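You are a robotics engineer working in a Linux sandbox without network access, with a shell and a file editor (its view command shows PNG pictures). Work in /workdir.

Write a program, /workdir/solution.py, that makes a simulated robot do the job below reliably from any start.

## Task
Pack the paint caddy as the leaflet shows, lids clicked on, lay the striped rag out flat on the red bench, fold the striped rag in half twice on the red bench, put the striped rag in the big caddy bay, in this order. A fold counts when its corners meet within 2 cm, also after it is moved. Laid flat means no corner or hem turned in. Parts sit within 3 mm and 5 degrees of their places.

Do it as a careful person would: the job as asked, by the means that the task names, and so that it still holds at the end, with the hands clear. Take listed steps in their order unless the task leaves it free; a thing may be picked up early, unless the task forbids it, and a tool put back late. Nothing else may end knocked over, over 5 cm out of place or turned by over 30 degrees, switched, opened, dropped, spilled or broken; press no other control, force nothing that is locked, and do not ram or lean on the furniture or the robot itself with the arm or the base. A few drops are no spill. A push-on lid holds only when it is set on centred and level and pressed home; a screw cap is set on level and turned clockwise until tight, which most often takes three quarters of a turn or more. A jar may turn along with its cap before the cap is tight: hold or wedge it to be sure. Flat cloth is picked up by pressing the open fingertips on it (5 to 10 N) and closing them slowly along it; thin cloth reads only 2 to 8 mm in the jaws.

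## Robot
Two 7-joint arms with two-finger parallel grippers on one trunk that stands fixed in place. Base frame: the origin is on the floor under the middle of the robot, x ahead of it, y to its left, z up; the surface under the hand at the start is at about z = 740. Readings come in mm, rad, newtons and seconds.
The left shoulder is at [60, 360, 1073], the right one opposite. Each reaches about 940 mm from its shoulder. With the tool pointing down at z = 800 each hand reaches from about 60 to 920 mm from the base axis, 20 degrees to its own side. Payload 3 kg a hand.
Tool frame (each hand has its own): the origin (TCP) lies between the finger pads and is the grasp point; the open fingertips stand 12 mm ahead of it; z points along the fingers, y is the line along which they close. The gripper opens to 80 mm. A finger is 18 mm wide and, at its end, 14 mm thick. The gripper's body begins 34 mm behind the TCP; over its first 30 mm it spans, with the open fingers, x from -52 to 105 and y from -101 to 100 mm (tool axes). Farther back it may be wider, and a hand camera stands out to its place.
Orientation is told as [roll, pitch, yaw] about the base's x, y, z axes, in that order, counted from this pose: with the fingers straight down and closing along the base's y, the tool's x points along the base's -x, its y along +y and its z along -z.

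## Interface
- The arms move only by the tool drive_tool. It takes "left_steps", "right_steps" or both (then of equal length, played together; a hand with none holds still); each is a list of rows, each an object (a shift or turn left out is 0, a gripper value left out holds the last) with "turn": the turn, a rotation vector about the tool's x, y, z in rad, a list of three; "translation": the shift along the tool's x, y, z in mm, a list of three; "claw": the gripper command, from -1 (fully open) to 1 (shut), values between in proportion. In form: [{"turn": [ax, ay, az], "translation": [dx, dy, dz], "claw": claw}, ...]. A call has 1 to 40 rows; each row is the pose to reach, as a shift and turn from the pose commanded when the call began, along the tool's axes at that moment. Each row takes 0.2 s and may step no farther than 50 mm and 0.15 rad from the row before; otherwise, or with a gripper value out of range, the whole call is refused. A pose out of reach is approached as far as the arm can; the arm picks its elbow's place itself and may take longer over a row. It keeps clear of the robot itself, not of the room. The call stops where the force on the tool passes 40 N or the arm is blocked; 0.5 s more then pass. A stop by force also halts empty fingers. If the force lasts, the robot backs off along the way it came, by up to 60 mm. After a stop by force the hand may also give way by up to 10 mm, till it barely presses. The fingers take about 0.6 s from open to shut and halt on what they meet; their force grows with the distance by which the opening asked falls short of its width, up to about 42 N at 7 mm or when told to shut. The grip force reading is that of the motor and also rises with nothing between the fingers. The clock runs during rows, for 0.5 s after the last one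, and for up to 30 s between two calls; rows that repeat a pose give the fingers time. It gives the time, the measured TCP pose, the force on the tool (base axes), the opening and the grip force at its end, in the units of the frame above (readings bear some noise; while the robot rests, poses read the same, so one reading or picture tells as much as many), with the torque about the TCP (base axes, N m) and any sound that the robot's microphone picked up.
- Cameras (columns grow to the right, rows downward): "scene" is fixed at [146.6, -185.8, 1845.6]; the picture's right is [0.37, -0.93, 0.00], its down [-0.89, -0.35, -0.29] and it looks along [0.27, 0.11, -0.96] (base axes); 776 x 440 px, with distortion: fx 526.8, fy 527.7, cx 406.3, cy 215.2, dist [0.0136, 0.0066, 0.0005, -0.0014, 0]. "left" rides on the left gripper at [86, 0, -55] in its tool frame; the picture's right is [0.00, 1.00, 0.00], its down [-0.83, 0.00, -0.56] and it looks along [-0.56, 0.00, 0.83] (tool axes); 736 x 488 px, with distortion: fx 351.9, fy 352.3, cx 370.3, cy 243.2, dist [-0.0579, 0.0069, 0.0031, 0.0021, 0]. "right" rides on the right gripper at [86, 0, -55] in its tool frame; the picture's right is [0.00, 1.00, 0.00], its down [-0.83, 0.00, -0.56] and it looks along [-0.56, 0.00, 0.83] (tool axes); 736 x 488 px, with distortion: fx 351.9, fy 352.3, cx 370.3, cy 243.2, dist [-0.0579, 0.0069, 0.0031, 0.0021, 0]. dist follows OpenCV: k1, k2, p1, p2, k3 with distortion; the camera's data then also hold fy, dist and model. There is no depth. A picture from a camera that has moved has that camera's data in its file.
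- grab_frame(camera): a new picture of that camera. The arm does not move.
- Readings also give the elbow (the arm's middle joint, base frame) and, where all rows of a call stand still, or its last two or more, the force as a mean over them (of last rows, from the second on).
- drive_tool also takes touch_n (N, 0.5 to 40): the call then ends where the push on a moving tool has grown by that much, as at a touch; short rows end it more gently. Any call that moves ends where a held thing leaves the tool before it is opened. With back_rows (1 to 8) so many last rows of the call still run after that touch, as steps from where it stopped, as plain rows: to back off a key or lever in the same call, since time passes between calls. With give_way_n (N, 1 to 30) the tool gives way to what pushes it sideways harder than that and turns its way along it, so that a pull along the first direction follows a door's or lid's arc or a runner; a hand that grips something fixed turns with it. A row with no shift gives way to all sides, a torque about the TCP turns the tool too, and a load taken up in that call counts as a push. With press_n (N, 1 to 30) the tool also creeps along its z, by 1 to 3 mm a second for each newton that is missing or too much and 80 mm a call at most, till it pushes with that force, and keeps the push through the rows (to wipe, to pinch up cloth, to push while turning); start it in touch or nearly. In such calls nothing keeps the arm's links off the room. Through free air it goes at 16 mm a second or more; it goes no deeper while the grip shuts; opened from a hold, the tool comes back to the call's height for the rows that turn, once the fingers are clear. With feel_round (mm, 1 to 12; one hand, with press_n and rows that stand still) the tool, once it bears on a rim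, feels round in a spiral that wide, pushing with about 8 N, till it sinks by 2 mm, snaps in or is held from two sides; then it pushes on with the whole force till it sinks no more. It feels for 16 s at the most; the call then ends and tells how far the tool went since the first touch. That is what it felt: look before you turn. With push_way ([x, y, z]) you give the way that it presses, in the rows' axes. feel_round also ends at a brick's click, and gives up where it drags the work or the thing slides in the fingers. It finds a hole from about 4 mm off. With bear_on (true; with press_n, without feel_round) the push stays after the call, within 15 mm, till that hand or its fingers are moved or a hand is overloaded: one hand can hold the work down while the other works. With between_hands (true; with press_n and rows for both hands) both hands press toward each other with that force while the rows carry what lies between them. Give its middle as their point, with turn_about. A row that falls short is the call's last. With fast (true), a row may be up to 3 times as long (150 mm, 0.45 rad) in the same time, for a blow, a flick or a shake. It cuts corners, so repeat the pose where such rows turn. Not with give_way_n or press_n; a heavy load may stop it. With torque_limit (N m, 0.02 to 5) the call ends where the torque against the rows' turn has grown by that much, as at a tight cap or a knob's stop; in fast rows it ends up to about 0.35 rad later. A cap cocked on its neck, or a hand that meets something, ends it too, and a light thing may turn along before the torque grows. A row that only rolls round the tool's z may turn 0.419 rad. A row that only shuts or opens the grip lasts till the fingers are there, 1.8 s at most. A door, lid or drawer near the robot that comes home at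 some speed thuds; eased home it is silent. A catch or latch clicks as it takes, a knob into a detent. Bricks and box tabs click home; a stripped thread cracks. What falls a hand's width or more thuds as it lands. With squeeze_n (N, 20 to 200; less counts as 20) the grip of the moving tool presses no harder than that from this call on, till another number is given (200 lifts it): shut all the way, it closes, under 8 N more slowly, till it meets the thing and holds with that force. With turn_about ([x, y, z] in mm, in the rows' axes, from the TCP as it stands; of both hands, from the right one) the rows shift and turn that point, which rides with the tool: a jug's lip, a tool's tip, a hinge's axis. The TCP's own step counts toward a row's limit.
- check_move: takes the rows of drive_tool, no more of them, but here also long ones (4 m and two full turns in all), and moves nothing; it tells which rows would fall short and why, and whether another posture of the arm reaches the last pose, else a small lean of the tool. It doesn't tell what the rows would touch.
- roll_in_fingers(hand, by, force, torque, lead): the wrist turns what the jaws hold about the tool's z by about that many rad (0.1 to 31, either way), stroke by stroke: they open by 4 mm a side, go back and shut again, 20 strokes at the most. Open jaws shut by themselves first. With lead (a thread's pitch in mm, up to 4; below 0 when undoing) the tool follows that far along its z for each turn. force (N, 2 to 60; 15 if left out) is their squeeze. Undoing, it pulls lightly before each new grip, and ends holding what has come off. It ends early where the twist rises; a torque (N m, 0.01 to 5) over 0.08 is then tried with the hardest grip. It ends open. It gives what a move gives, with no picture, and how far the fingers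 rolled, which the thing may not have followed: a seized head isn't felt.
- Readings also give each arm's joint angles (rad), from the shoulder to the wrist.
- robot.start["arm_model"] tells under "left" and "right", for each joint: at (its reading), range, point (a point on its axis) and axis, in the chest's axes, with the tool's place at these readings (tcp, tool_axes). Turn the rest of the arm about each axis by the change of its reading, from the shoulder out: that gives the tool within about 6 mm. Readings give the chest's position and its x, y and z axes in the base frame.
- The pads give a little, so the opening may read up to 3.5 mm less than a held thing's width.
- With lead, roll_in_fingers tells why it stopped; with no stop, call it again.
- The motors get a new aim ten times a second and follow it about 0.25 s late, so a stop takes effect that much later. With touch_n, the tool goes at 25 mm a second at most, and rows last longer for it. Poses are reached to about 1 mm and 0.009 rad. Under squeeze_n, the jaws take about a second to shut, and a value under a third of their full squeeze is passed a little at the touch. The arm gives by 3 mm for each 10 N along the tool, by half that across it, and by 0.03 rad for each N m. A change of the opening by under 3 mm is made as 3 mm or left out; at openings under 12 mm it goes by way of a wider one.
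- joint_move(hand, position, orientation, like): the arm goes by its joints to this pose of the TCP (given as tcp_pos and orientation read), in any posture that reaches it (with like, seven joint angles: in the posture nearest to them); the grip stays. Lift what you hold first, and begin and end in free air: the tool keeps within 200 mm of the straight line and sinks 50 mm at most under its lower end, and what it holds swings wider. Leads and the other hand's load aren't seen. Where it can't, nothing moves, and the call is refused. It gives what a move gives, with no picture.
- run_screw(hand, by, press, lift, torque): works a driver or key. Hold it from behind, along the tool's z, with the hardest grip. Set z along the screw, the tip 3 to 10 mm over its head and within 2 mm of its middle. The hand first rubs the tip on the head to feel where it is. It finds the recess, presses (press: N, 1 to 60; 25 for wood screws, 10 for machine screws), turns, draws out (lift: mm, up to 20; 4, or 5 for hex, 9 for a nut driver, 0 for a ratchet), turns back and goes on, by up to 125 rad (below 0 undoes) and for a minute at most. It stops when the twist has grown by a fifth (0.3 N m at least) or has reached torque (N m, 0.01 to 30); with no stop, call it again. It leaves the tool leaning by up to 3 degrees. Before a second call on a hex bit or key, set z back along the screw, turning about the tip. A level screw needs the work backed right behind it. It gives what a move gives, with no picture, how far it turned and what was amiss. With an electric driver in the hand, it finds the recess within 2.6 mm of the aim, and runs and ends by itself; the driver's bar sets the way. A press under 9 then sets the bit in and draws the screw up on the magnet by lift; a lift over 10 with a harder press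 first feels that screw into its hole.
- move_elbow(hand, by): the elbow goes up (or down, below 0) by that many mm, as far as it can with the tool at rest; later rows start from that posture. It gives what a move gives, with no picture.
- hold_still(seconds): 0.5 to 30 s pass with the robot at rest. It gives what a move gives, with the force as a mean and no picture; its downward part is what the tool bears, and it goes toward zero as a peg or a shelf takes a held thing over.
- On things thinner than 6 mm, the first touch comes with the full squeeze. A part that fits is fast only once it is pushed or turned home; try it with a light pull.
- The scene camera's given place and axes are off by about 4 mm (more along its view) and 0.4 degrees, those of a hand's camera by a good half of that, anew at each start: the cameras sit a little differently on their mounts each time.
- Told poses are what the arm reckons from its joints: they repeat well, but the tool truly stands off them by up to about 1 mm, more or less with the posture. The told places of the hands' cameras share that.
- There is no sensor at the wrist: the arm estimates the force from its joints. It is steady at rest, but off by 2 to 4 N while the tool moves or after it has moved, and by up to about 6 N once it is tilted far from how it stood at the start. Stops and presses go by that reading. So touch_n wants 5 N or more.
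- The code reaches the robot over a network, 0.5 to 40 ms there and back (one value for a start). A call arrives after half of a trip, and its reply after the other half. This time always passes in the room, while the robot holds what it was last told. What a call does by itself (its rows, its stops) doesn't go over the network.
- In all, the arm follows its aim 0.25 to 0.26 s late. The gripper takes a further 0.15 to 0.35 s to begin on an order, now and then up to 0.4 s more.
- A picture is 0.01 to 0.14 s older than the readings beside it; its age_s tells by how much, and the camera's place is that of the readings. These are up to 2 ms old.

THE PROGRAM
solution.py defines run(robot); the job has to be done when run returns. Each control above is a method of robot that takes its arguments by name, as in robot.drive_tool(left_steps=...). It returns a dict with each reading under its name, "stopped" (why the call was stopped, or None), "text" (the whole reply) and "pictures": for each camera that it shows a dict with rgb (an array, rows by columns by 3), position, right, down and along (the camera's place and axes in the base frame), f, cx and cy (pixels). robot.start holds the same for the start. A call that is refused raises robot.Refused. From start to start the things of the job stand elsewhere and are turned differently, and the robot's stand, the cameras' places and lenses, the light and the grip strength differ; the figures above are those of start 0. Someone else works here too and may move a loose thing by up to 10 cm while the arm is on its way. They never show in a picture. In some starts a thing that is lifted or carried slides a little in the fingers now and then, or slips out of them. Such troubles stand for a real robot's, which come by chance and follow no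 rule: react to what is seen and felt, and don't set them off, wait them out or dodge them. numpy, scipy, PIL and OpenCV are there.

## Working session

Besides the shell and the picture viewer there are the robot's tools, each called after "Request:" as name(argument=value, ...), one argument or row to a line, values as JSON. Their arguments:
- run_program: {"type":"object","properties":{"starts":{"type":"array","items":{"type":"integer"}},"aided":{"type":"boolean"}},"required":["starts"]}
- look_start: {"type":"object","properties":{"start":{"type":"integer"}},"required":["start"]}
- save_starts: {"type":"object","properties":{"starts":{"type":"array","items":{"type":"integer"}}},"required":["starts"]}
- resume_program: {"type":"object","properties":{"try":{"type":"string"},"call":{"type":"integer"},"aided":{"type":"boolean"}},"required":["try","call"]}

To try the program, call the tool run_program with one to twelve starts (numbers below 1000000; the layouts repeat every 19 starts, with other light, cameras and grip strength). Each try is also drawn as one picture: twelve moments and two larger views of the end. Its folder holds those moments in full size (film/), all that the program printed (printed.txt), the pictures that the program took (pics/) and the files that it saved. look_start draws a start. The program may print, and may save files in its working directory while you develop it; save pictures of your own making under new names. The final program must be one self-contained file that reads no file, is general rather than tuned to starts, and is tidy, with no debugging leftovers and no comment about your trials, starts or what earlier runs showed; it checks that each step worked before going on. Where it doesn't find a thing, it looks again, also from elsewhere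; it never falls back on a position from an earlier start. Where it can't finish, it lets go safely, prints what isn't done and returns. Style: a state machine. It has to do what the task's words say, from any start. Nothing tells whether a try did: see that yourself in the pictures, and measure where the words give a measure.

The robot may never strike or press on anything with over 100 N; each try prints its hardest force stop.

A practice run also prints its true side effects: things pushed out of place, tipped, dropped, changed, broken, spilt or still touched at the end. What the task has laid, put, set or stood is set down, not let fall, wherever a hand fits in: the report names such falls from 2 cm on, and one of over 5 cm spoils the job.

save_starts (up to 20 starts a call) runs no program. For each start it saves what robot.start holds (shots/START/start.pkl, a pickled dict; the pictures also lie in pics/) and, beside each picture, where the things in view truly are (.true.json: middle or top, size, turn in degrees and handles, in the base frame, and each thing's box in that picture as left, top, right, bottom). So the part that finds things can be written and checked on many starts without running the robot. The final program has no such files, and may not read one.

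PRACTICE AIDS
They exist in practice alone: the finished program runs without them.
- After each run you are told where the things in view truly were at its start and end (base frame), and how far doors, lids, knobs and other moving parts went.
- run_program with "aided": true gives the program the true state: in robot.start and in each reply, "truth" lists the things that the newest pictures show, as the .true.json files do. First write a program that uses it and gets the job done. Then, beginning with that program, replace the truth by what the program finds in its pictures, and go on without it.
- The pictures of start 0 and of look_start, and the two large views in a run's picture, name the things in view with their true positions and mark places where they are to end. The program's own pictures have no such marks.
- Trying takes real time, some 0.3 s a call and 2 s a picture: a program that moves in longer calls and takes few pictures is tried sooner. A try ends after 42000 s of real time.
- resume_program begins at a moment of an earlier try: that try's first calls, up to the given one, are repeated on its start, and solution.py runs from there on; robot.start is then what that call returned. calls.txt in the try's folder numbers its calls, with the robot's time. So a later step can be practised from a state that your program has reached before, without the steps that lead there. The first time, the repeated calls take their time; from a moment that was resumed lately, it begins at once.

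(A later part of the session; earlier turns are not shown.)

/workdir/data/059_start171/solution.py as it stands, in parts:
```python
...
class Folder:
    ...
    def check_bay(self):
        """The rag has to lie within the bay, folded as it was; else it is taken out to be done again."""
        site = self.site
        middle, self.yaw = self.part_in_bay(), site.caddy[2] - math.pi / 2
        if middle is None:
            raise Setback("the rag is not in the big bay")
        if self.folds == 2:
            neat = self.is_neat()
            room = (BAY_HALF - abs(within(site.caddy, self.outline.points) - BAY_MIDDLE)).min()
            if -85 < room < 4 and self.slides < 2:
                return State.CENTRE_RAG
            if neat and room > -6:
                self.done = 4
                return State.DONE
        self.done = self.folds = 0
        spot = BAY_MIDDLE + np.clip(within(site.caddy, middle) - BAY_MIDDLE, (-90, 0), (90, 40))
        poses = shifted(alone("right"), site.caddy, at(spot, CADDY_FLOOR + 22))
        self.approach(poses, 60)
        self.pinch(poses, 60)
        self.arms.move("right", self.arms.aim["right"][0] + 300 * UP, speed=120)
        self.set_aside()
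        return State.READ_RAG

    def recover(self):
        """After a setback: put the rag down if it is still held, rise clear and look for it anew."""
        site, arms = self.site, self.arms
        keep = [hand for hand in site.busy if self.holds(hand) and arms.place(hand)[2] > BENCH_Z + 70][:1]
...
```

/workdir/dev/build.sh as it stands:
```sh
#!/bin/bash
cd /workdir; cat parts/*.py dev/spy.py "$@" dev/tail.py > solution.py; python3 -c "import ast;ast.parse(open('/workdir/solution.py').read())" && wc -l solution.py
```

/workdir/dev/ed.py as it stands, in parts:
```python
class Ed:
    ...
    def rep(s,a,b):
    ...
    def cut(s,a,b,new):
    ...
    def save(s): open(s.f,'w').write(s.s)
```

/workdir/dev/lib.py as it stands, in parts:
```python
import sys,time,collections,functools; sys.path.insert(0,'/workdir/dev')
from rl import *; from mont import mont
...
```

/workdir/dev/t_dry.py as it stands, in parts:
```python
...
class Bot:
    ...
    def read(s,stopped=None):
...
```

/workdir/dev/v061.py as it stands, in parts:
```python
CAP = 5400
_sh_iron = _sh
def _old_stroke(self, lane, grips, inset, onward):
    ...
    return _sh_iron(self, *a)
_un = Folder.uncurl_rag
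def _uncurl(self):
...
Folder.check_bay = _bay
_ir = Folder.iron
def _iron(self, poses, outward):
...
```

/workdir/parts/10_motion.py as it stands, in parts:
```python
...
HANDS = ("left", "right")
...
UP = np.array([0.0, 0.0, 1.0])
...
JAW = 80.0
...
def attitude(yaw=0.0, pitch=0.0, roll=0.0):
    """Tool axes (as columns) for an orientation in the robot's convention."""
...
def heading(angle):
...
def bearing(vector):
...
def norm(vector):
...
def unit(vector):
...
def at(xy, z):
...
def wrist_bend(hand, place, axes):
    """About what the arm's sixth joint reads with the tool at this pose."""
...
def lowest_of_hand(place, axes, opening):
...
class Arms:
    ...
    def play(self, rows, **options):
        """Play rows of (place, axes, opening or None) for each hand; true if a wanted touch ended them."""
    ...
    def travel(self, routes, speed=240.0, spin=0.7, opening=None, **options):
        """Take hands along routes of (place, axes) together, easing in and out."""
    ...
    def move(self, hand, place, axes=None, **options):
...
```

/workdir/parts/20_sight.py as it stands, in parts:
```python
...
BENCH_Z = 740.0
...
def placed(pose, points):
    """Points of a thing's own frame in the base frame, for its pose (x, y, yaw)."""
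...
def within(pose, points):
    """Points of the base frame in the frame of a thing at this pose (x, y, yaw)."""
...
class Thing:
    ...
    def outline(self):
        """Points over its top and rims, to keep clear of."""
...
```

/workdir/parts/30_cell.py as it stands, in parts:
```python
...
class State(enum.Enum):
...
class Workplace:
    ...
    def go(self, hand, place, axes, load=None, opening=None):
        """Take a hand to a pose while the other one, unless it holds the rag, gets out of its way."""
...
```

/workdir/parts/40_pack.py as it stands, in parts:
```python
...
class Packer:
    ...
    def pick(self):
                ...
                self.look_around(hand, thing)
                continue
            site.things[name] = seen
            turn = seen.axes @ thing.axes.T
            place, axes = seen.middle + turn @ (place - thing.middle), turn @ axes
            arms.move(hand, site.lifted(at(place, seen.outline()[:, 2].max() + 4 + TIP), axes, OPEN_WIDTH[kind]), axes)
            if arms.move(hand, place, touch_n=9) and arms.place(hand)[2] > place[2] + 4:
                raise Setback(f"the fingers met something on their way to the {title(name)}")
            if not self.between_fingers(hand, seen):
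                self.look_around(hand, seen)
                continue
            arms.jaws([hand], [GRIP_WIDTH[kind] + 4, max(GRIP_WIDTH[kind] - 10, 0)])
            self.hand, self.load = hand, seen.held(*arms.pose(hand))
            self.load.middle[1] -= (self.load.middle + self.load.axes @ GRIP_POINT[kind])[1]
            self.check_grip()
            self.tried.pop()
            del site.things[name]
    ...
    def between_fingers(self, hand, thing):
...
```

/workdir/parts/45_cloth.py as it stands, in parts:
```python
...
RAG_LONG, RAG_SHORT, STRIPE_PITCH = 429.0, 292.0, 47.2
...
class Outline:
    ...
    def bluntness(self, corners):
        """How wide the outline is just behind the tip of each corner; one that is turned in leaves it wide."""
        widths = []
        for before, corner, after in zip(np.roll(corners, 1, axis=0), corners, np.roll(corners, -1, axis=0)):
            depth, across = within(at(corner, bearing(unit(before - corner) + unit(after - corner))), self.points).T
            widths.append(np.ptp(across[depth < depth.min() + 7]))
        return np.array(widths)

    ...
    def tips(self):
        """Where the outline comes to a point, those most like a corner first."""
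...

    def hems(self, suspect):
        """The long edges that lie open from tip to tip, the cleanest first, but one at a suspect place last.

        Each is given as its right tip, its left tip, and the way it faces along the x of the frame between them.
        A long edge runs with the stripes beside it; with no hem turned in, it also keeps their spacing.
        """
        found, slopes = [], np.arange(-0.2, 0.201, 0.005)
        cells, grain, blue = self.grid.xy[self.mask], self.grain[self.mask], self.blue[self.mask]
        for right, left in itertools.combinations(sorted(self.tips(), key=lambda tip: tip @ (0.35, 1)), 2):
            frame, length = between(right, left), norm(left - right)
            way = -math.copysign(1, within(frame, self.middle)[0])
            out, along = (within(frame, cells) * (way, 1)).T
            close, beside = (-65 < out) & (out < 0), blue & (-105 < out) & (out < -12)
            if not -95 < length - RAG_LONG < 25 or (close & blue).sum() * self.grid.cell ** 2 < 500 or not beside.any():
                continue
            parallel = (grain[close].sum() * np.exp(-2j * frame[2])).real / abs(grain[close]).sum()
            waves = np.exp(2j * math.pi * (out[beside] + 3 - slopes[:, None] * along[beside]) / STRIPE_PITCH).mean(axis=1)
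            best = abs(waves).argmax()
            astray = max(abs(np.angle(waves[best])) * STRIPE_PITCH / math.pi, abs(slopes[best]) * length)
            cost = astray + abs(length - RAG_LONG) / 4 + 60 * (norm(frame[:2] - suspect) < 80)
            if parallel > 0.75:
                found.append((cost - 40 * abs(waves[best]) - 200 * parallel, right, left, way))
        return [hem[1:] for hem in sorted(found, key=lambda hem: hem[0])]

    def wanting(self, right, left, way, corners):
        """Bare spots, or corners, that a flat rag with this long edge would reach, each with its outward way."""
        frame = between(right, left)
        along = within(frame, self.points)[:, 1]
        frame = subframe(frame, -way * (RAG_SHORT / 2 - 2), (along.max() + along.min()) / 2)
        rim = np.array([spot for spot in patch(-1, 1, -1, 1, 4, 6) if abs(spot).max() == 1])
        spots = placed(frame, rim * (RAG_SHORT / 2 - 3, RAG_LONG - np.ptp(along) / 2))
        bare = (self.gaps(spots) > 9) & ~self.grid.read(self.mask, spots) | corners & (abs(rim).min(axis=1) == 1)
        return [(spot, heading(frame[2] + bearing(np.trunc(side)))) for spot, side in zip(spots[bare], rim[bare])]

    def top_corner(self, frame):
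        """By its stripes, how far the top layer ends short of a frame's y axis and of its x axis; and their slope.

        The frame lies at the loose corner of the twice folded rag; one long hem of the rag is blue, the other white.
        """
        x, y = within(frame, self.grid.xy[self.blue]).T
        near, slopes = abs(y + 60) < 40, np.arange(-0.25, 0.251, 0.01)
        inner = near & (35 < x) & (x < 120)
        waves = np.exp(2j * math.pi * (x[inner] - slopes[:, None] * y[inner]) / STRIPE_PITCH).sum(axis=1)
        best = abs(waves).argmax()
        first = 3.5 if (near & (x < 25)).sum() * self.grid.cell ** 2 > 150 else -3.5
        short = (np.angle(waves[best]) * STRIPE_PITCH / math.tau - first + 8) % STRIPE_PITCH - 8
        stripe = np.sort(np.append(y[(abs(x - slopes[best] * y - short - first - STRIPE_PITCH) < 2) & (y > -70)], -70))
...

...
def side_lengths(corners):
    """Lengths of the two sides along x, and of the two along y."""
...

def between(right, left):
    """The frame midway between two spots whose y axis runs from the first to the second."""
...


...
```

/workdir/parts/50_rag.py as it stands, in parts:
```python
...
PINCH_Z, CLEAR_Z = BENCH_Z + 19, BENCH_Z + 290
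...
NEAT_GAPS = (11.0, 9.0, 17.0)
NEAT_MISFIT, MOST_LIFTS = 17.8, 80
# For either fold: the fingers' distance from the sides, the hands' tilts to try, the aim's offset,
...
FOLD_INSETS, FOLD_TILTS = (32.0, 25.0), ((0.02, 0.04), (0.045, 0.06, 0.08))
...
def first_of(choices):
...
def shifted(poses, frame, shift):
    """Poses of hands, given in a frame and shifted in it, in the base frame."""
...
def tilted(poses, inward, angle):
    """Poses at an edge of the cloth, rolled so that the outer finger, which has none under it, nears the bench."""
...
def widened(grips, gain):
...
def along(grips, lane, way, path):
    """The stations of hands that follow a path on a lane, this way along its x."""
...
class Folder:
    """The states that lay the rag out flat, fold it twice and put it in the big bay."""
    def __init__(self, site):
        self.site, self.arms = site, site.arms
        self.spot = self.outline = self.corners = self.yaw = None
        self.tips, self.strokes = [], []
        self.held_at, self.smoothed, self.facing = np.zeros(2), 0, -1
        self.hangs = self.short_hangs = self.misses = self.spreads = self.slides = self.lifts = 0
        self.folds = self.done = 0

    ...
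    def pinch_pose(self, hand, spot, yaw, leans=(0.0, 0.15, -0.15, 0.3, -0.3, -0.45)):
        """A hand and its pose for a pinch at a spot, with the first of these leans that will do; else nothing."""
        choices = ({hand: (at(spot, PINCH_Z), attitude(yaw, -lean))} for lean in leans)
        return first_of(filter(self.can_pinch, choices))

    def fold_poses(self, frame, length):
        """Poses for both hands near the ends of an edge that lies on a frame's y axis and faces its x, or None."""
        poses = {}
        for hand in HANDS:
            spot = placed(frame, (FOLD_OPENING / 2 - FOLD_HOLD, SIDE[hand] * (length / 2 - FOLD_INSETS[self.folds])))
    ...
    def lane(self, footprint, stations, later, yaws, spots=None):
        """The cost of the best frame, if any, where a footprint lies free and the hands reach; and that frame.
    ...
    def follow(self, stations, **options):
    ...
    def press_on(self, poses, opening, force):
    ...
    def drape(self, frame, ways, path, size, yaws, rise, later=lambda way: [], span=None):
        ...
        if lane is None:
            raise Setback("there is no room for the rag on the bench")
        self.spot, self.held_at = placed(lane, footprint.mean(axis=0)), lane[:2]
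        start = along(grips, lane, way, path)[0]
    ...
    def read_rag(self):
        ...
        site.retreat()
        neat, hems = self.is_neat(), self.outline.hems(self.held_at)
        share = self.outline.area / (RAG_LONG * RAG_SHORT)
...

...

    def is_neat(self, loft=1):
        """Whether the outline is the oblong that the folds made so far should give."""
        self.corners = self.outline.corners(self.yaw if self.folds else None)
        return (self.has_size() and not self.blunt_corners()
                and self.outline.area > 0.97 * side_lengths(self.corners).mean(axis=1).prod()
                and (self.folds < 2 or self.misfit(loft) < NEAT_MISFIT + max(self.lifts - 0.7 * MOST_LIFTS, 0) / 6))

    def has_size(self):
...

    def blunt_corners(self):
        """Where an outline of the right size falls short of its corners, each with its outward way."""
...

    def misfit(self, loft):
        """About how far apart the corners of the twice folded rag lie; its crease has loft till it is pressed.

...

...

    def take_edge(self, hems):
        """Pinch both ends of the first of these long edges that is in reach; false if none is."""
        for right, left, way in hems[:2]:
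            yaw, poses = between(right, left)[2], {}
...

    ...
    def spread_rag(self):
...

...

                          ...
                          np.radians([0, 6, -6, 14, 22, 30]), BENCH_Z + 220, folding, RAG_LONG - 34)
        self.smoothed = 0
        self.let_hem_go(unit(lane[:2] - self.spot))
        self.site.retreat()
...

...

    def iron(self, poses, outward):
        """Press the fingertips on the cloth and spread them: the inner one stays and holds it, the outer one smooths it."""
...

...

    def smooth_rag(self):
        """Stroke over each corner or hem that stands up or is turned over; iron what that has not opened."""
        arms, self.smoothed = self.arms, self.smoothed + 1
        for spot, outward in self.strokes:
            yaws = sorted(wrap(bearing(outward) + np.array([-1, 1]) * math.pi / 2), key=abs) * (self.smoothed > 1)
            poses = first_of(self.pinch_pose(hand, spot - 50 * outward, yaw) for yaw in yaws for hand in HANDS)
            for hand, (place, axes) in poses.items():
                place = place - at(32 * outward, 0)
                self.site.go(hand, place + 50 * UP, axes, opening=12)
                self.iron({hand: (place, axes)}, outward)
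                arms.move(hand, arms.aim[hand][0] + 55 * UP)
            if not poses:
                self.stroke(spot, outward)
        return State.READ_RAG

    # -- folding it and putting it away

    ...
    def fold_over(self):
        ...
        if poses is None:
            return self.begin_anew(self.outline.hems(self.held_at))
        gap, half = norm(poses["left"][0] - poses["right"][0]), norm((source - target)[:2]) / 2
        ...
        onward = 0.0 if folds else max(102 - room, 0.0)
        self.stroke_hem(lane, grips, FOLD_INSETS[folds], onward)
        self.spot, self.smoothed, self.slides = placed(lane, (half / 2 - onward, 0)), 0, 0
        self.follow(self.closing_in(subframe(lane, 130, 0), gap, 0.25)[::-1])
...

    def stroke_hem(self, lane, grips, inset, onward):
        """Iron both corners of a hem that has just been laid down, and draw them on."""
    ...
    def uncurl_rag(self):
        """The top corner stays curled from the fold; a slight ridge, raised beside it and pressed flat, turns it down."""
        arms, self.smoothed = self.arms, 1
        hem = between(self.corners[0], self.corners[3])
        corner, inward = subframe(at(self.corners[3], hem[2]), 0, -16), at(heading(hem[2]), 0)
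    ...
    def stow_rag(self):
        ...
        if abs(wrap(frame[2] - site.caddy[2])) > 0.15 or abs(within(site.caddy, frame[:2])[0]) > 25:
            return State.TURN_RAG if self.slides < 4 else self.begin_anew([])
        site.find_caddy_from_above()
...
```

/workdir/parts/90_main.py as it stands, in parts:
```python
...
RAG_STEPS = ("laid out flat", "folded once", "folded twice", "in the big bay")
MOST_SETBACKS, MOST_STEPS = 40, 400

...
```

```bash
cd /workdir; cp parts/45_cloth.py dev/45_cloth_061.py.txt; cat > /tmp/p62.py <<'EOF'
import sys; sys.path.insert(0,'/workdir/dev')
from ed import Ed
e=Ed('parts/45_cloth.py')
e.rep('''    def hems(self, suspect):
        """The long edges that lie open from tip to tip, the cleanest first, but one at a suspect place last.
''','''    def hems(self):
        """The long edges that lie open from tip to tip, the cleanest first.
''')
e.rep('''            cost = astray + abs(length - RAG_LONG) / 4 + 60 * (norm(frame[:2] - suspect) < 80)
            if parallel > 0.75:
                found.append((cost - 40 * abs(waves[best]) - 200 * parallel, right, left, way))
''','''            cost = astray + abs(length - RAG_LONG) / 2 - 40 * abs(waves[best]) - 200 * parallel
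            if parallel > 0.75 and self.area > 0.4 * RAG_LONG * RAG_SHORT:
                found.append((cost, right, left, way))
''')
e.cut('    def wanting(','    def top_corner','')
e.rep('''        for before, corner, after in zip(np.roll(corners, 1, axis=0), corners, np.roll(corners, -1, axis=0)):
            depth, across = within(at(corner, bearing(unit(before - corner) + unit(after - corner))), self.points).T
''','''        for corner, outward in zip(corners, pointing(corners)):
            depth, across = within(at(corner, bearing(-outward)), self.points).T
''')
e.rep('''def between(right, left):''','''def pointing(corners):
    """The way that each corner points."""
    return [unit(unit(corner - before) + unit(corner - after))
            for before, corner, after in zip(np.roll(corners, 1, axis=0), corners, np.roll(corners, -1, axis=0))]


def between(right, left):''')
e.save()
e=Ed('parts/50_rag.py')
e.rep('''        self.tips, self.strokes = [], []
        self.held_at, self.smoothed, self.facing = np.zeros(2), 0, -1
''','''        self.tips, self.smoothed, self.facing = [], False, -1
''')
e.rep('''        """A hand and its pose for a pinch at a spot, with the first of these leans that will do; else nothing."""
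        choices = ({hand: (at(spot, PINCH_Z), attitude(yaw, -lean))} for lean in leans)
        return first_of(filter(self.can_pinch, choices))
''','''        """A hand and its pose for a pinch at a spot, with the first of these leans that will do; else nothing.

        Leans that leave the wrist straight come last, as the arm then presses unsteadily.
        """
        choices = sorted(({hand: (at(spot, PINCH_Z), attitude(yaw, -lean))} for lean in leans),
                         key=lambda poses: abs(wrist_bend(hand, *poses[hand])) < 0.08)
        return first_of(filter(self.can_pinch, choices))
''')
e.rep('self.spot, self.held_at = placed(lane, footprint.mean(axis=0)), lane[:2]','self.spot = placed(lane, footprint.mean(axis=0))')
e.cut('        neat, hems = self.is_neat(), self','    def is_neat','''        neat = self.is_neat()
        if self.folds == 0 and self.has_size() and not self.smoothed:
            return State.SMOOTH_RAG
        if self.folds == 2 and self.outline.area < 0.35 * RAG_LONG * RAG_SHORT and not self.smoothed:
            return State.UNCURL_RAG
        if neat:
            self.done = self.folds + 1
            return (State.FOLD_ONCE, State.FOLD_TWICE, State.STOW_RAG)[self.folds]
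        return self.begin_anew()

    def begin_anew(self):
        """Spread the rag by a long edge if one lies open; else hang it, if it is folded near a loose corner."""
        if self.lifts > MOST_LIFTS:
            return State.GIVE_UP
        self.tips = sorted(self.outline.tips(), key=lambda tip: norm(tip - self.corners[3]))[:1] if self.folds else []
        self.short_hangs, self.done, self.folds = 2 * (self.folds == 2), 0, 0
        return State.SPREAD_RAG if self.spreads < 4 and self.take_edge() else State.HANG_RAG

''')
e.rep('''        self.corners = self.outline.corners(self.yaw if self.folds else None)
        return (self.has_size() and not self.blunt_corners()
                and self.outline.area > 0.97 * side_lengths(self.corners).mean(axis=1).prod()
''','''        outline = self.outline
        corners = self.corners = outline.corners(self.yaw if self.folds else None)
        return (self.has_size() and outline.gaps(corners).max() < NEAT_GAPS[self.folds]
                and outline.area > 0.97 * side_lengths(corners).mean(axis=1).prod()
                and (self.folds > 0 or outline.bluntness(corners).max() < 24)
''')
e.cut('    def blunt_corners','    def misfit','')
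e.rep('''    def take_edge(self, hems):
        """Pinch both ends of the first of these long edges that is in reach; false if none is."""
        for right, left, way in hems[:2]:''','''    def take_edge(self):
        """Pinch both ends of a long edge that lies open; false if there is none in reach."""
        for right, left, way in self.outline.hems()[:2]:''')
e.rep('''        self.smoothed = 0
        self.let_hem_go''','''        self.smoothed = False
        self.let_hem_go''')
e.cut('    def iron(self','    # -- folding it and','''    def smooth_rag(self):
        """Stroke outward over each corner with the shut fingertips just above the cloth, and press it down."""
        arms, self.smoothed = self.arms, True
        for corner, outward in zip(self.corners, pointing(self.corners)):
            choices = (self.pinch_pose(hand, corner - 16 * outward, yaw) for hand in HANDS for yaw in (0.0, -0.8, 0.8))
            for hand, (place, axes) in first_of(choices).items():
                place = place + UP * (BENCH_Z + 7.5 - lowest_of_hand(place, axes, 0))
                start = place - at(75 * outward, 0)
                self.site.go(hand, start + 45 * UP, axes, opening=0)
                arms.travel({hand: [(start, axes), (place, axes)]}, speed=90)
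                arms.move(hand, place - 7 * UP, touch_n=6)
                arms.move(hand, place + 45 * UP)
        return State.READ_RAG

''')
e.rep('return self.begin_anew(self.outline.hems(self.held_at))','return self.begin_anew()')
e.rep('else self.begin_anew([])','else self.begin_anew()')
e.rep('self.spot, self.smoothed, self.slides = placed(lane, (half / 2 - onward, 0)), 0, 0','self.spot, self.smoothed, self.slides = placed(lane, (half / 2 - onward, 0)), False, 0')
e.rep('self.stroke_hem(lane, grips, FOLD_INSETS[folds], onward)','self.iron_hem(lane, grips, FOLD_INSETS[folds], onward)')
e.cut('    def stroke_hem','    def dab','''    def iron_hem(self, lane, grips, inset, onward):
        """Smooth both corners of a hem that has just been laid down, and draw them on.

        The fingertips press on the cloth and spread: the inner one stays and holds it, the outer one strokes it.
        """
        arms, outward = self.arms, at(-heading(lane[2]), 0)
        poses = along(widened(grips, 2 * (inset - 19)), lane, -1, [(84, PINCH_Z + 3 * self.folds, 0)])[0]
        self.follow([shifted(poses, np.zeros(3), 55 * UP)], opening=12)
        for hand, (place, axes) in poses.items():
            poses.update(tilted({hand: (place, axes)}, outward, 0.012 - axes[2, 1] * np.sign(axes[:, 1] @ outward)))
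        self.press_on(poses, 12, 6)
        gaps = [12, 12, *np.linspace(12, JAW, 10), JAW, JAW]
        arms.play({hand: [(arms.aim[hand][0] + outward * (lag - 12) / 2, axes, gap) for gap, lag in zip(gaps, [12, *gaps])]
                   for hand, (_, axes) in poses.items()}, press_n=6)
        if onward:
            self.follow([shifted(arms.aim, np.zeros(3), onward * outward)], speed=60, press_n=5)
        self.follow([shifted(arms.aim, np.zeros(3), 75 * UP)], speed=120)

''')
e.rep('arms, self.smoothed = self.arms, 1\n','arms, self.smoothed = self.arms, True\n')
e.rep('NEAT_MISFIT, MOST_LIFTS = 17.8, 80','NEAT_MISFIT, MOST_LIFTS = 17.8, 170')
e.save()
e=Ed('parts/90_main.py'); e.rep('= 40, 400','= 100, 1500'); e.save()
e=Ed('parts/40_pack.py'); e.rep("            if not self.between_fingers(hand, seen):","            if len(self.tried) < 4 and not self.between_fingers(hand, seen):"); e.save()
EOF
python3 /tmp/p62.py; grep -n "held_at\|blunt_corners\|strokes\|wanting\|stroke_hem\|\.iron\b" parts/* dev/e6.py dev/x7.py dev/t_dry.py dev/spy.py dev/tail.py; cat dev/t_dry.py; cat dev/spy.py dev/tail.py
```

```text
parts/50_rag.py:557:        The fingertips press on the cloth and spread: the inner one stays and holds it, the outer one strokes it.
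dev/x7.py:22:_sh = Folder.stroke_hem
dev/x7.py:25:Folder.stroke_hem = _stroke
dev/t_dry.py:60:    f.turn_rag=turn; sh=f.stroke_hem
dev/t_dry.py:63:    f.stroke_hem=stroke
from lib import *
import traceback
def layout(s):
    T={}
    for f in glob.glob(f'/workdir/shots/{s}/pics/*.true.json'):
        j=json.load(open(f)); j=j if isinstance(j,list) else j.get('things',j)
        T.update({t['name']:t for t in j})
    return T
LF=[(262,235),(232,177),(234,220),(233,207),(188,229),(259,282),(191,151),(245,240),(241,248),(166,132),(193,166),(244,255),(240,297),(216,140),(228,175),(223,160),(223,215),(205,259),(246,254)]
class Bot:
    class Refused(Exception): pass
    def __init__(s):
        s.p={h:PARKING[h] for h in HANDS}; s.w={h:80 for h in HANDS}; s.start=s.read(); s.t=0; s.worst={}; s.state=''
    def read(s,stopped=None):
        r={'stopped':stopped,'text':''}
        for h,(p,a) in s.p.items():
            r[h+'_tcp_pos']=p; r[h+'_orientation']=Rotation.from_matrix(a@FINGERS_DOWN).as_euler('xyz'); r[h+'_gripper_width']=max(s.w[h],3.5); r[h+'_joint angles']=[0,0,0,0,0,1,0]
        return r
    def drive_tool(s,**kw):
        for h in HANDS:
            p,a=s.p[h]
            for st in kw.get(h+'_steps',[]):
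                q,b=p+a@st['translation'],a@turned(st['turn'])
                assert norm(q-s.p[h][0])<=50 and norm(turn_between(b,s.p[h][1]))<=.15
                s.p[h]=q,b
                if 'claw' in st: s.w[h]=(1-st['claw'])*40
                for k,v in (('far',stretch(h,q,b)-700),('near',235-stretch(h,q,b)),('twist',100*(abs(angles(h,q,b)[1])-2.7)),('hit',-clearance(q,b,s.w[h],s.obs))):
                    if v>0: s.worst[s.state,h,k]=max(s.worst.get((s.state,h,k),0),round(v))
        s.t+=.5+.2*len(kw.get('left_steps') or kw['right_steps'])
        return s.read('the force on the tool' if kw.get('touch_n')==5 else None)
def poly(site,pts,stripe=0.0):
    g=Grid(site.bench,640,2.0); m=cv2.fillPoly(np.zeros(g.xy.shape[:2],np.uint8),[((np.array(pts)-g.origin)/2)[:,::-1].round().astype(np.int32)],1)>0
    return Outline(g,m,(g.xy@heading(stripe+math.pi/2))%48<8,m|~m)
def dry(s,verbose=False):
    T=layout(s); b=Bot(); site=Workplace(b); f=Folder(site)
    xy=lambda t:np.array(t.get('centre',t.get('top')))[:2]
    cad=xy(next(t for n,t in T.items() if n=='paint caddy')); site.caddy=at(cad,0); site.bench=at(cad+(155,275),0)
    site.leaflet=at(cad+LF[s%19]-(0,210),0)
    site.packed=set(PARTS); site.mounts={h:np.zeros(6) for h in HANDS}; b.obs=site.obstacles()
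    rag=T['striped rag']; c=np.array(rag['own_corners'])[:,:2]; f.spot=np.array(rag['centre'][:2])
    site.look=lambda h:None; site.find_caddy_from_above=lambda:site.look_at("right", at(placed(site.caddy, BAY_MIDDLE + (50, 0)), CADDY_FLOOR), 330, attitude(site.caddy[2], 0.5))
    cur=[poly(site,[c[2],c[2]-(280,0),c[2]-(300,60),c[2]-(280,120),c[2]-(40,140),c[2]-(0,90)])]; lanes=[]
    def see(hand,spot,distance):
        site.look_at(hand,at(spot+(0.2*distance,0),740),distance,attitude(0,.5))
        f.outline=cur[0]; return cur[0]
    f.see=see; dr=f.drape; chir=(-1)**(s//19+s)*CH
    def drape(frame,ways,path,size,*a,**k):
        l=dr(frame,ways,path,size,*a,**k); lanes.append(((l-site.caddy)*(1,1,57.3)).round().astype(int).tolist())
        way=-np.sign(within(l,f.spot)[0]); lanes[-1].append(int(way))
        if path is TRAIL_PATH: cur[0]=poly(site,placed(l,[(0,0),(-240,90),(-480,0),(-240,-90)]),l[2]+chir*.6); lanes.pop()
        elif path is SPAN_PATH: cur[0]=poly(site,placed(l,[(0,255),(-way*230,105),(-way*170,0),(-way*230,-105),(0,-255)]),l[2]+math.pi/2+(way*.57 if LONG else -way*.57)); lanes.pop()
        else: d,e=size[0]-28,214; cur[0]=poly(site,placed(l,[(way*18,e),(-way*d,e),(-way*d,-e),(way*18,-e)]),l[2]+math.pi/2)
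        return l
    f.drape=drape
    def fa(frame,l,reach):
        d,e=((218,146),(148,109))[f.folds]; cur[0]=poly(site,placed(l,[(0,e),(d,e),(d,-e),(0,-e)])); return l
    f.find_again=fa; f.left_behind=lambda s:False; ne=f.is_neat; f.is_neat=lambda loft=1:ne(loft) and f.spreads>=int(os.environ.get('SP',1)); f.fold_once=f.fold_twice=f.fold_over; tu=f.turn_rag
    def turn():
        r=tu(); cur[0]=poly(site,placed(at(f.spot,f.yaw),QUADRANTS*(74,109))); return r
    f.turn_rag=turn; sh=f.stroke_hem
    def stroke(l,g,i,onward):
        sh(l,g,i,onward); d,e=((218,146),(148,109))[f.folds-1]; cur[0]=poly(site,placed(subframe(l,-onward,0),[(0,e),(d,e),(d,-e),(0,-e)])); lanes[-1].append(round(onward))
    f.stroke_hem=stroke
    pp=f.pinch_pose
    def pinch_pose(hand,spot,yaw,*a):
        r=pp(hand,spot,yaw,*a)
        if not r: print('  nopinch',b.state,hand,spot.round(),[(l,round(stretch(hand,at(spot,PINCH_Z),attitude(yaw,-l))),round(clearance(at(spot,PINCH_Z),attitude(yaw,-l),46,b.obs))) for l in (a[0] if a else (0,.15,-.15,.3,-.3))])
        return r
    f.pinch_pose=pinch_pose
    st=State.READ_RAG; n=0
    try:
        while st is not State.CHECK_BAY and n<22:
            if verbose: print(st.name,None if f.corners is None else f.corners.round().tolist())
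            b.state=st.name; n+=1; st=getattr(f,st.name.lower())()
    except Setback as e: print('  SETBACK',b.state,e)
    print(LONG,s,site.bench[:2],n,round(b.t),str(lanes).replace(' ',''),' '.join(f'{k[0][:7]}/{k[1][0]}/{k[2]}={v}' for k,v in b.worst.items()))
import lib; lib.print=lambda *a:None; lib.match_pattern=lambda v,p,z,m,*a:(m,1)
for LONG,CH in eval(os.environ.get("K","((1,1),(1,-1),(0,1))")):
    for s in map(int,sys.argv[1:] or range(19)): dry(s,'V' in os.environ)

import pickle as _pk, time as _tm
class Spy:
    def __init__(s, robot):
        s._r = robot; s.start = robot.start; s.Refused = robot.Refused; s.n = 0; s.log = []; s.truth = {}; s.t0=_tm.time()
        s._note(robot.start)
    def _note(s, r):
        for t in r.get('truth') or []: s.truth[t['name']] = t
    def __getattr__(s, name):
        def call(**kw):
            t = _tm.time()
            try: r = getattr(s._r, name)(**kw)
            except s.Refused as e:
                print('  REFUSED', name, e); raise
            s.n += 1; s._note(r)
            d = {k: v for k, v in r.items() if k != 'pictures'}
            d['call'] = name; d['kw'] = kw; d['n'] = s.n
            d['cams'] = {c: {k: v for k, v in p.items() if k != 'rgb'} for c, p in (r.get('pictures') or {}).items()}
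            with open('log.pkl', 'ab') as f: _pk.dump(d, f)
            if name in ('drive_tool', 'joint_move', 'hold_still', 'move_elbow'):
                hs = [h for h in ('left', 'right') if h + '_steps' in kw or kw.get('hand') == h] or ['left', 'right']
                known = ('time', 'left_', 'right_', 'chest', 'left joints', 'right joints')
                extra = [l for l in r['text'].split('\n') if not l.startswith(known)]
                o = {k: v for k, v in kw.items() if not k.endswith('_steps')}
                print(f"  #{s.n} t={r['time']} r={_tm.time()-t:.1f}", *[f"{h[0].upper()}{len(kw.get(h+'_steps',[]))} {r[h+'_tcp_pos']} o{r[h+'_orientation']} F{r[h+'_contact_force']} w{r[h+'_gripper_width']}" for h in hs], o or '', extra or '')
            elif name == 'grab_frame': print(f"  #{s.n} pic {kw['camera']}")
            else: print(f"  #{s.n} {name} {r['text'][:200]}")
            return r
        return call

_run = run
def run(robot):
    spy = Spy(robot)
    try: _run(spy)
    except Exception:
        import traceback; print('CRASH', ' | '.join(l.strip()[:110] for l in traceback.format_exc().splitlines() if l.strip(' ~^'))[-700:])
    print('real', round(_tm.time() - spy.t0)); print(' ' * 3000)
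```

```bash
cd /workdir; sed -i 's/stroke_hem/iron_hem/g' dev/x7.py dev/t_dry.py; python3 - <<'EOF'
s=open('/workdir/dev/v061.py').read()
i=s.index('_sh_iron = _sh'); j=s.index('_un = Folder.uncurl_rag'); k=s.index('_ir = Folder.iron')
open('/workdir/dev/v062.py','w').write(s[:i]+s[j:k])
EOF
cat dev/v062.py | head -8; cd dev; (SP=2 K="((1,-1),)" python3 t_dry.py 0 1 2 3 4 5 6 7 8 9 > /tmp/d1.txt 2>&1 &) ; SP=2 K="((1,-1),)" python3 t_dry.py 10 11 12 13 14 15 16 17 18; sleep 15; cat /tmp/d1.txt
```

```text
CAP = 5400
_un = Folder.uncurl_rag
def _uncurl(self):
    fr = between(self.corners[0], self.corners[3])
    T(self.site, 'curled', fr, None); r = _un(self); T(self.site, 'uncurled', fr, 'left')
    return r
Folder.uncurl_rag = _uncurl
1 10 [620. -25.] 22 334 [[-15,585,-6,-1],[-15,585,-6,-1,0,0],[-15,585,-6,-1]] 
1 11 [620. -75.] 22 340 [[195,585,-6,1],[195,585,-6,1,0,0],[195,585,-6,1]] SPREAD_/r/hit=1
1 12 [ 670. -125.] 22 331 [[-45,615,-6,-1],[-45,615,-6,-1,0,0],[-45,615,-6,-1]] 
1 13 [720.  75.] 22 342 [[-115,535,-6,-1],[-105,535,-6,-1,61,0],[-115,535,-6,-1]] 
1 14 [670. -75.] 22 333 [[-45,595,-6,-1],[-45,595,-6,-1,0,0],[-45,595,-6,-1]] 
1 15 [770.  75.] 22 342 [[-125,485,-6,-1],[-125,485,-6,-1,81,0],[-125,485,-6,-1]] 
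1 16 [ 720. -125.] 22 331 [[-85,605,-6,-1],[-85,605,-6,-1,0,0],[-85,605,-6,-1]] 
1 17 [720. -25.] 22 340 [[-105,595,-6,-1],[-105,595,-6,-1,0,0],[-105,595,-6,-1]] 
1 18 [620. -25.] 22 339 [[-25,605,-6,-1],[-25,605,-6,-1,0,0],[-25,605,-6,-1]] FOLD_TW/r/hit=1
```

```bash
cd /workdir/dev; cat /tmp/d1.txt; sed -i 's/f.find_again=fa;/f.find_again=fa; f.misfit=lambda loft:0;/' t_dry.py;  V=1 SP=2 K="((1,-1),)" python3 t_dry.py 11 18 | cut -c1-150; cd ..; dev/build.sh dev/e6.py dev/x7.py dev/v062.py
```

```text
READ_RAG None
HANG_RAG [[450.0, -34.0], [725.0, -56.0], [742.0, 88.0], [437.0, 88.0]]
SPAN_RAG [[450.0, -34.0], [725.0, -56.0], [742.0, 88.0], [437.0, 88.0]]
READ_RAG [[450.0, -34.0], [725.0, -56.0], [742.0, 88.0], [437.0, 88.0]]
SPREAD_RAG [[439.0, 348.0], [377.0, 52.0], [575.0, -58.0], [667.0, 366.0]]
READ_RAG [[439.0, 348.0], [377.0, 52.0], [575.0, -58.0], [667.0, 366.0]]
SMOOTH_RAG [[409.0, 478.0], [365.0, 50.0], [657.0, 20.0], [701.0, 446.0]]
READ_RAG [[409.0, 478.0], [365.0, 50.0], [657.0, 20.0], [701.0, 446.0]]
SPREAD_RAG [[409.0, 478.0], [365.0, 50.0], [657.0, 20.0], [701.0, 446.0]]
READ_RAG [[409.0, 478.0], [365.0, 50.0], [657.0, 20.0], [701.0, 446.0]]
SMOOTH_RAG [[409.0, 478.0], [365.0, 50.0], [657.0, 20.0], [701.0, 446.0]]
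READ_RAG [[409.0, 478.0], [365.0, 50.0], [657.0, 20.0], [701.0, 446.0]]
FOLD_ONCE [[409.0, 478.0], [365.0, 50.0], [657.0, 20.0], [701.0, 446.0]]
READ_RAG [[409.0, 478.0], [365.0, 50.0], [657.0, 20.0], [701.0, 446.0]]
FOLD_TWICE [[357.0, 12.0], [649.0, -20.0], [673.0, 198.0], [381.0, 230.0]]
READ_RAG [[357.0, 12.0], [649.0, -20.0], [673.0, 198.0], [381.0, 230.0]]
UNCURL_RAG [[355.0, 12.0], [505.0, -4.0], [529.0, 214.0], [381.0, 230.0]]
READ_RAG [[355.0, 12.0], [505.0, -4.0], [529.0, 214.0], [381.0, 230.0]]
STOW_RAG [[355.0, 12.0], [505.0, -4.0], [529.0, 214.0], [381.0, 230.0]]
TURN_RAG [[355.0, 12.0], [505.0, -4.0], [529.0, 214.0], [381.0, 230.0]]
READ_RAG [[355.0, 12.0], [505.0, -4.0], [529.0, 214.0], [381.0, 230.0]]
STOW_RAG [[355.0, 104.0], [355.0, -46.0], [575.0, -46.0], [575.0, 104.0]]
1 11 [620. -75.] 22 302 [[195,585,-6,1],[195,585,-6,1,0,0]] SPREAD_/r/hit=1
READ_RAG None
HANG_RAG [[474.0, 14.0], [750.0, -8.0], [765.0, 136.0], [461.0, 136.0]]
SPAN_RAG [[474.0, 14.0], [750.0, -8.0], [765.0, 136.0], [461.0, 136.0]]
READ_RAG [[474.0, 14.0], [750.0, -8.0], [765.0, 136.0], [461.0, 136.0]]
SPREAD_RAG [[455.0, 478.0], [363.0, 54.0], [591.0, 72.0], [653.0, 368.0]]
READ_RAG [[455.0, 478.0], [363.0, 54.0], [591.0, 72.0], [653.0, 368.0]]
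SMOOTH_RAG [[443.0, 520.0], [399.0, 94.0], [691.0, 62.0], [735.0, 490.0]]
READ_RAG [[443.0, 520.0], [399.0, 94.0], [691.0, 62.0], [735.0, 490.0]]
SPREAD_RAG [[443.0, 520.0], [399.0, 94.0], [691.0, 62.0], [735.0, 490.0]]
READ_RAG [[443.0, 520.0], [399.0, 94.0], [691.0, 62.0], [735.0, 490.0]]
SMOOTH_RAG [[443.0, 520.0], [399.0, 94.0], [691.0, 62.0], [735.0, 490.0]]
READ_RAG [[443.0, 520.0], [399.0, 94.0], [691.0, 62.0], [735.0, 490.0]]
FOLD_ONCE [[443.0, 520.0], [399.0, 94.0], [691.0, 62.0], [735.0, 490.0]]
READ_RAG [[443.0, 520.0], [399.0, 94.0], [691.0, 62.0], [735.0, 490.0]]
FOLD_TWICE [[391.0, 24.0], [683.0, -6.0], [707.0, 212.0], [413.0, 242.0]]
READ_RAG [[391.0, 24.0], [683.0, -6.0], [707.0, 212.0], [413.0, 242.0]]
UNCURL_RAG [[389.0, 24.0], [539.0, 8.0], [561.0, 228.0], [413.0, 242.0]]
READ_RAG [[389.0, 24.0], [539.0, 8.0], [561.0, 228.0], [413.0, 242.0]]
STOW_RAG [[389.0, 24.0], [539.0, 8.0], [561.0, 228.0], [413.0, 242.0]]
TURN_RAG [[389.0, 24.0], [539.0, 8.0], [561.0, 228.0], [413.0, 242.0]]
READ_RAG [[389.0, 24.0], [539.0, 8.0], [561.0, 228.0], [413.0, 242.0]]
STOW_RAG [[355.0, 154.0], [355.0, 4.0], [575.0, 4.0], [575.0, 154.0]]
1 18 [620. -25.] 22 302 [[-25,605,-6,-1],[-25,605,-6,-1,0,0]] FOLD_TW/r/hit=1
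2744 solution.py
```

```bash
sleep 20; cat /tmp/d1.txt; cd /workdir
```

```text
1 0 [570. -75.] 22 338 [[55,605,-6,-1],[245,575,-6,1,0,0],[55,605,-6,-1]] 
1 1 [620. -25.] 22 340 [[195,525,-6,1],[195,525,-6,1,0,0],[195,525,-6,1]] 
1 2 [620.  25.] 22 338 [[-55,595,-6,-1],[-55,595,-6,-1,0,0],[-55,595,-6,-1]] 
1 3 [670. -75.] 22 341 [[155,545,-6,1],[155,555,-6,1,0,0],[155,545,-6,1]] 
1 4 [720. -75.] 22 330 [[-95,595,-6,-1],[-95,595,-6,-1,0,0],[-95,595,-6,-1]] 
1 5 [720. -25.] 22 337 [[135,455,-6,1],[135,455,-6,1,0,0],[135,455,-6,1]] 
1 6 [670.  75.] 22 339 [[-95,555,-6,-1],[125,485,-6,1,65,0],[-95,555,-6,-1]] 
1 7 [720.  25.] 22 339 [[125,435,-6,1],[-105,555,-6,-1,1,0],[125,435,-6,1]] 
1 8 [770.  75.] 22 335 [[-135,475,-6,-1],[-135,475,-6,-1,81,0],[-135,475,-6,-1]] 
1 9 [670. -75.] 22 337 [[165,515,-6,1],[-45,595,-6,-1,0,0],[165,515,-6,1]] 
```

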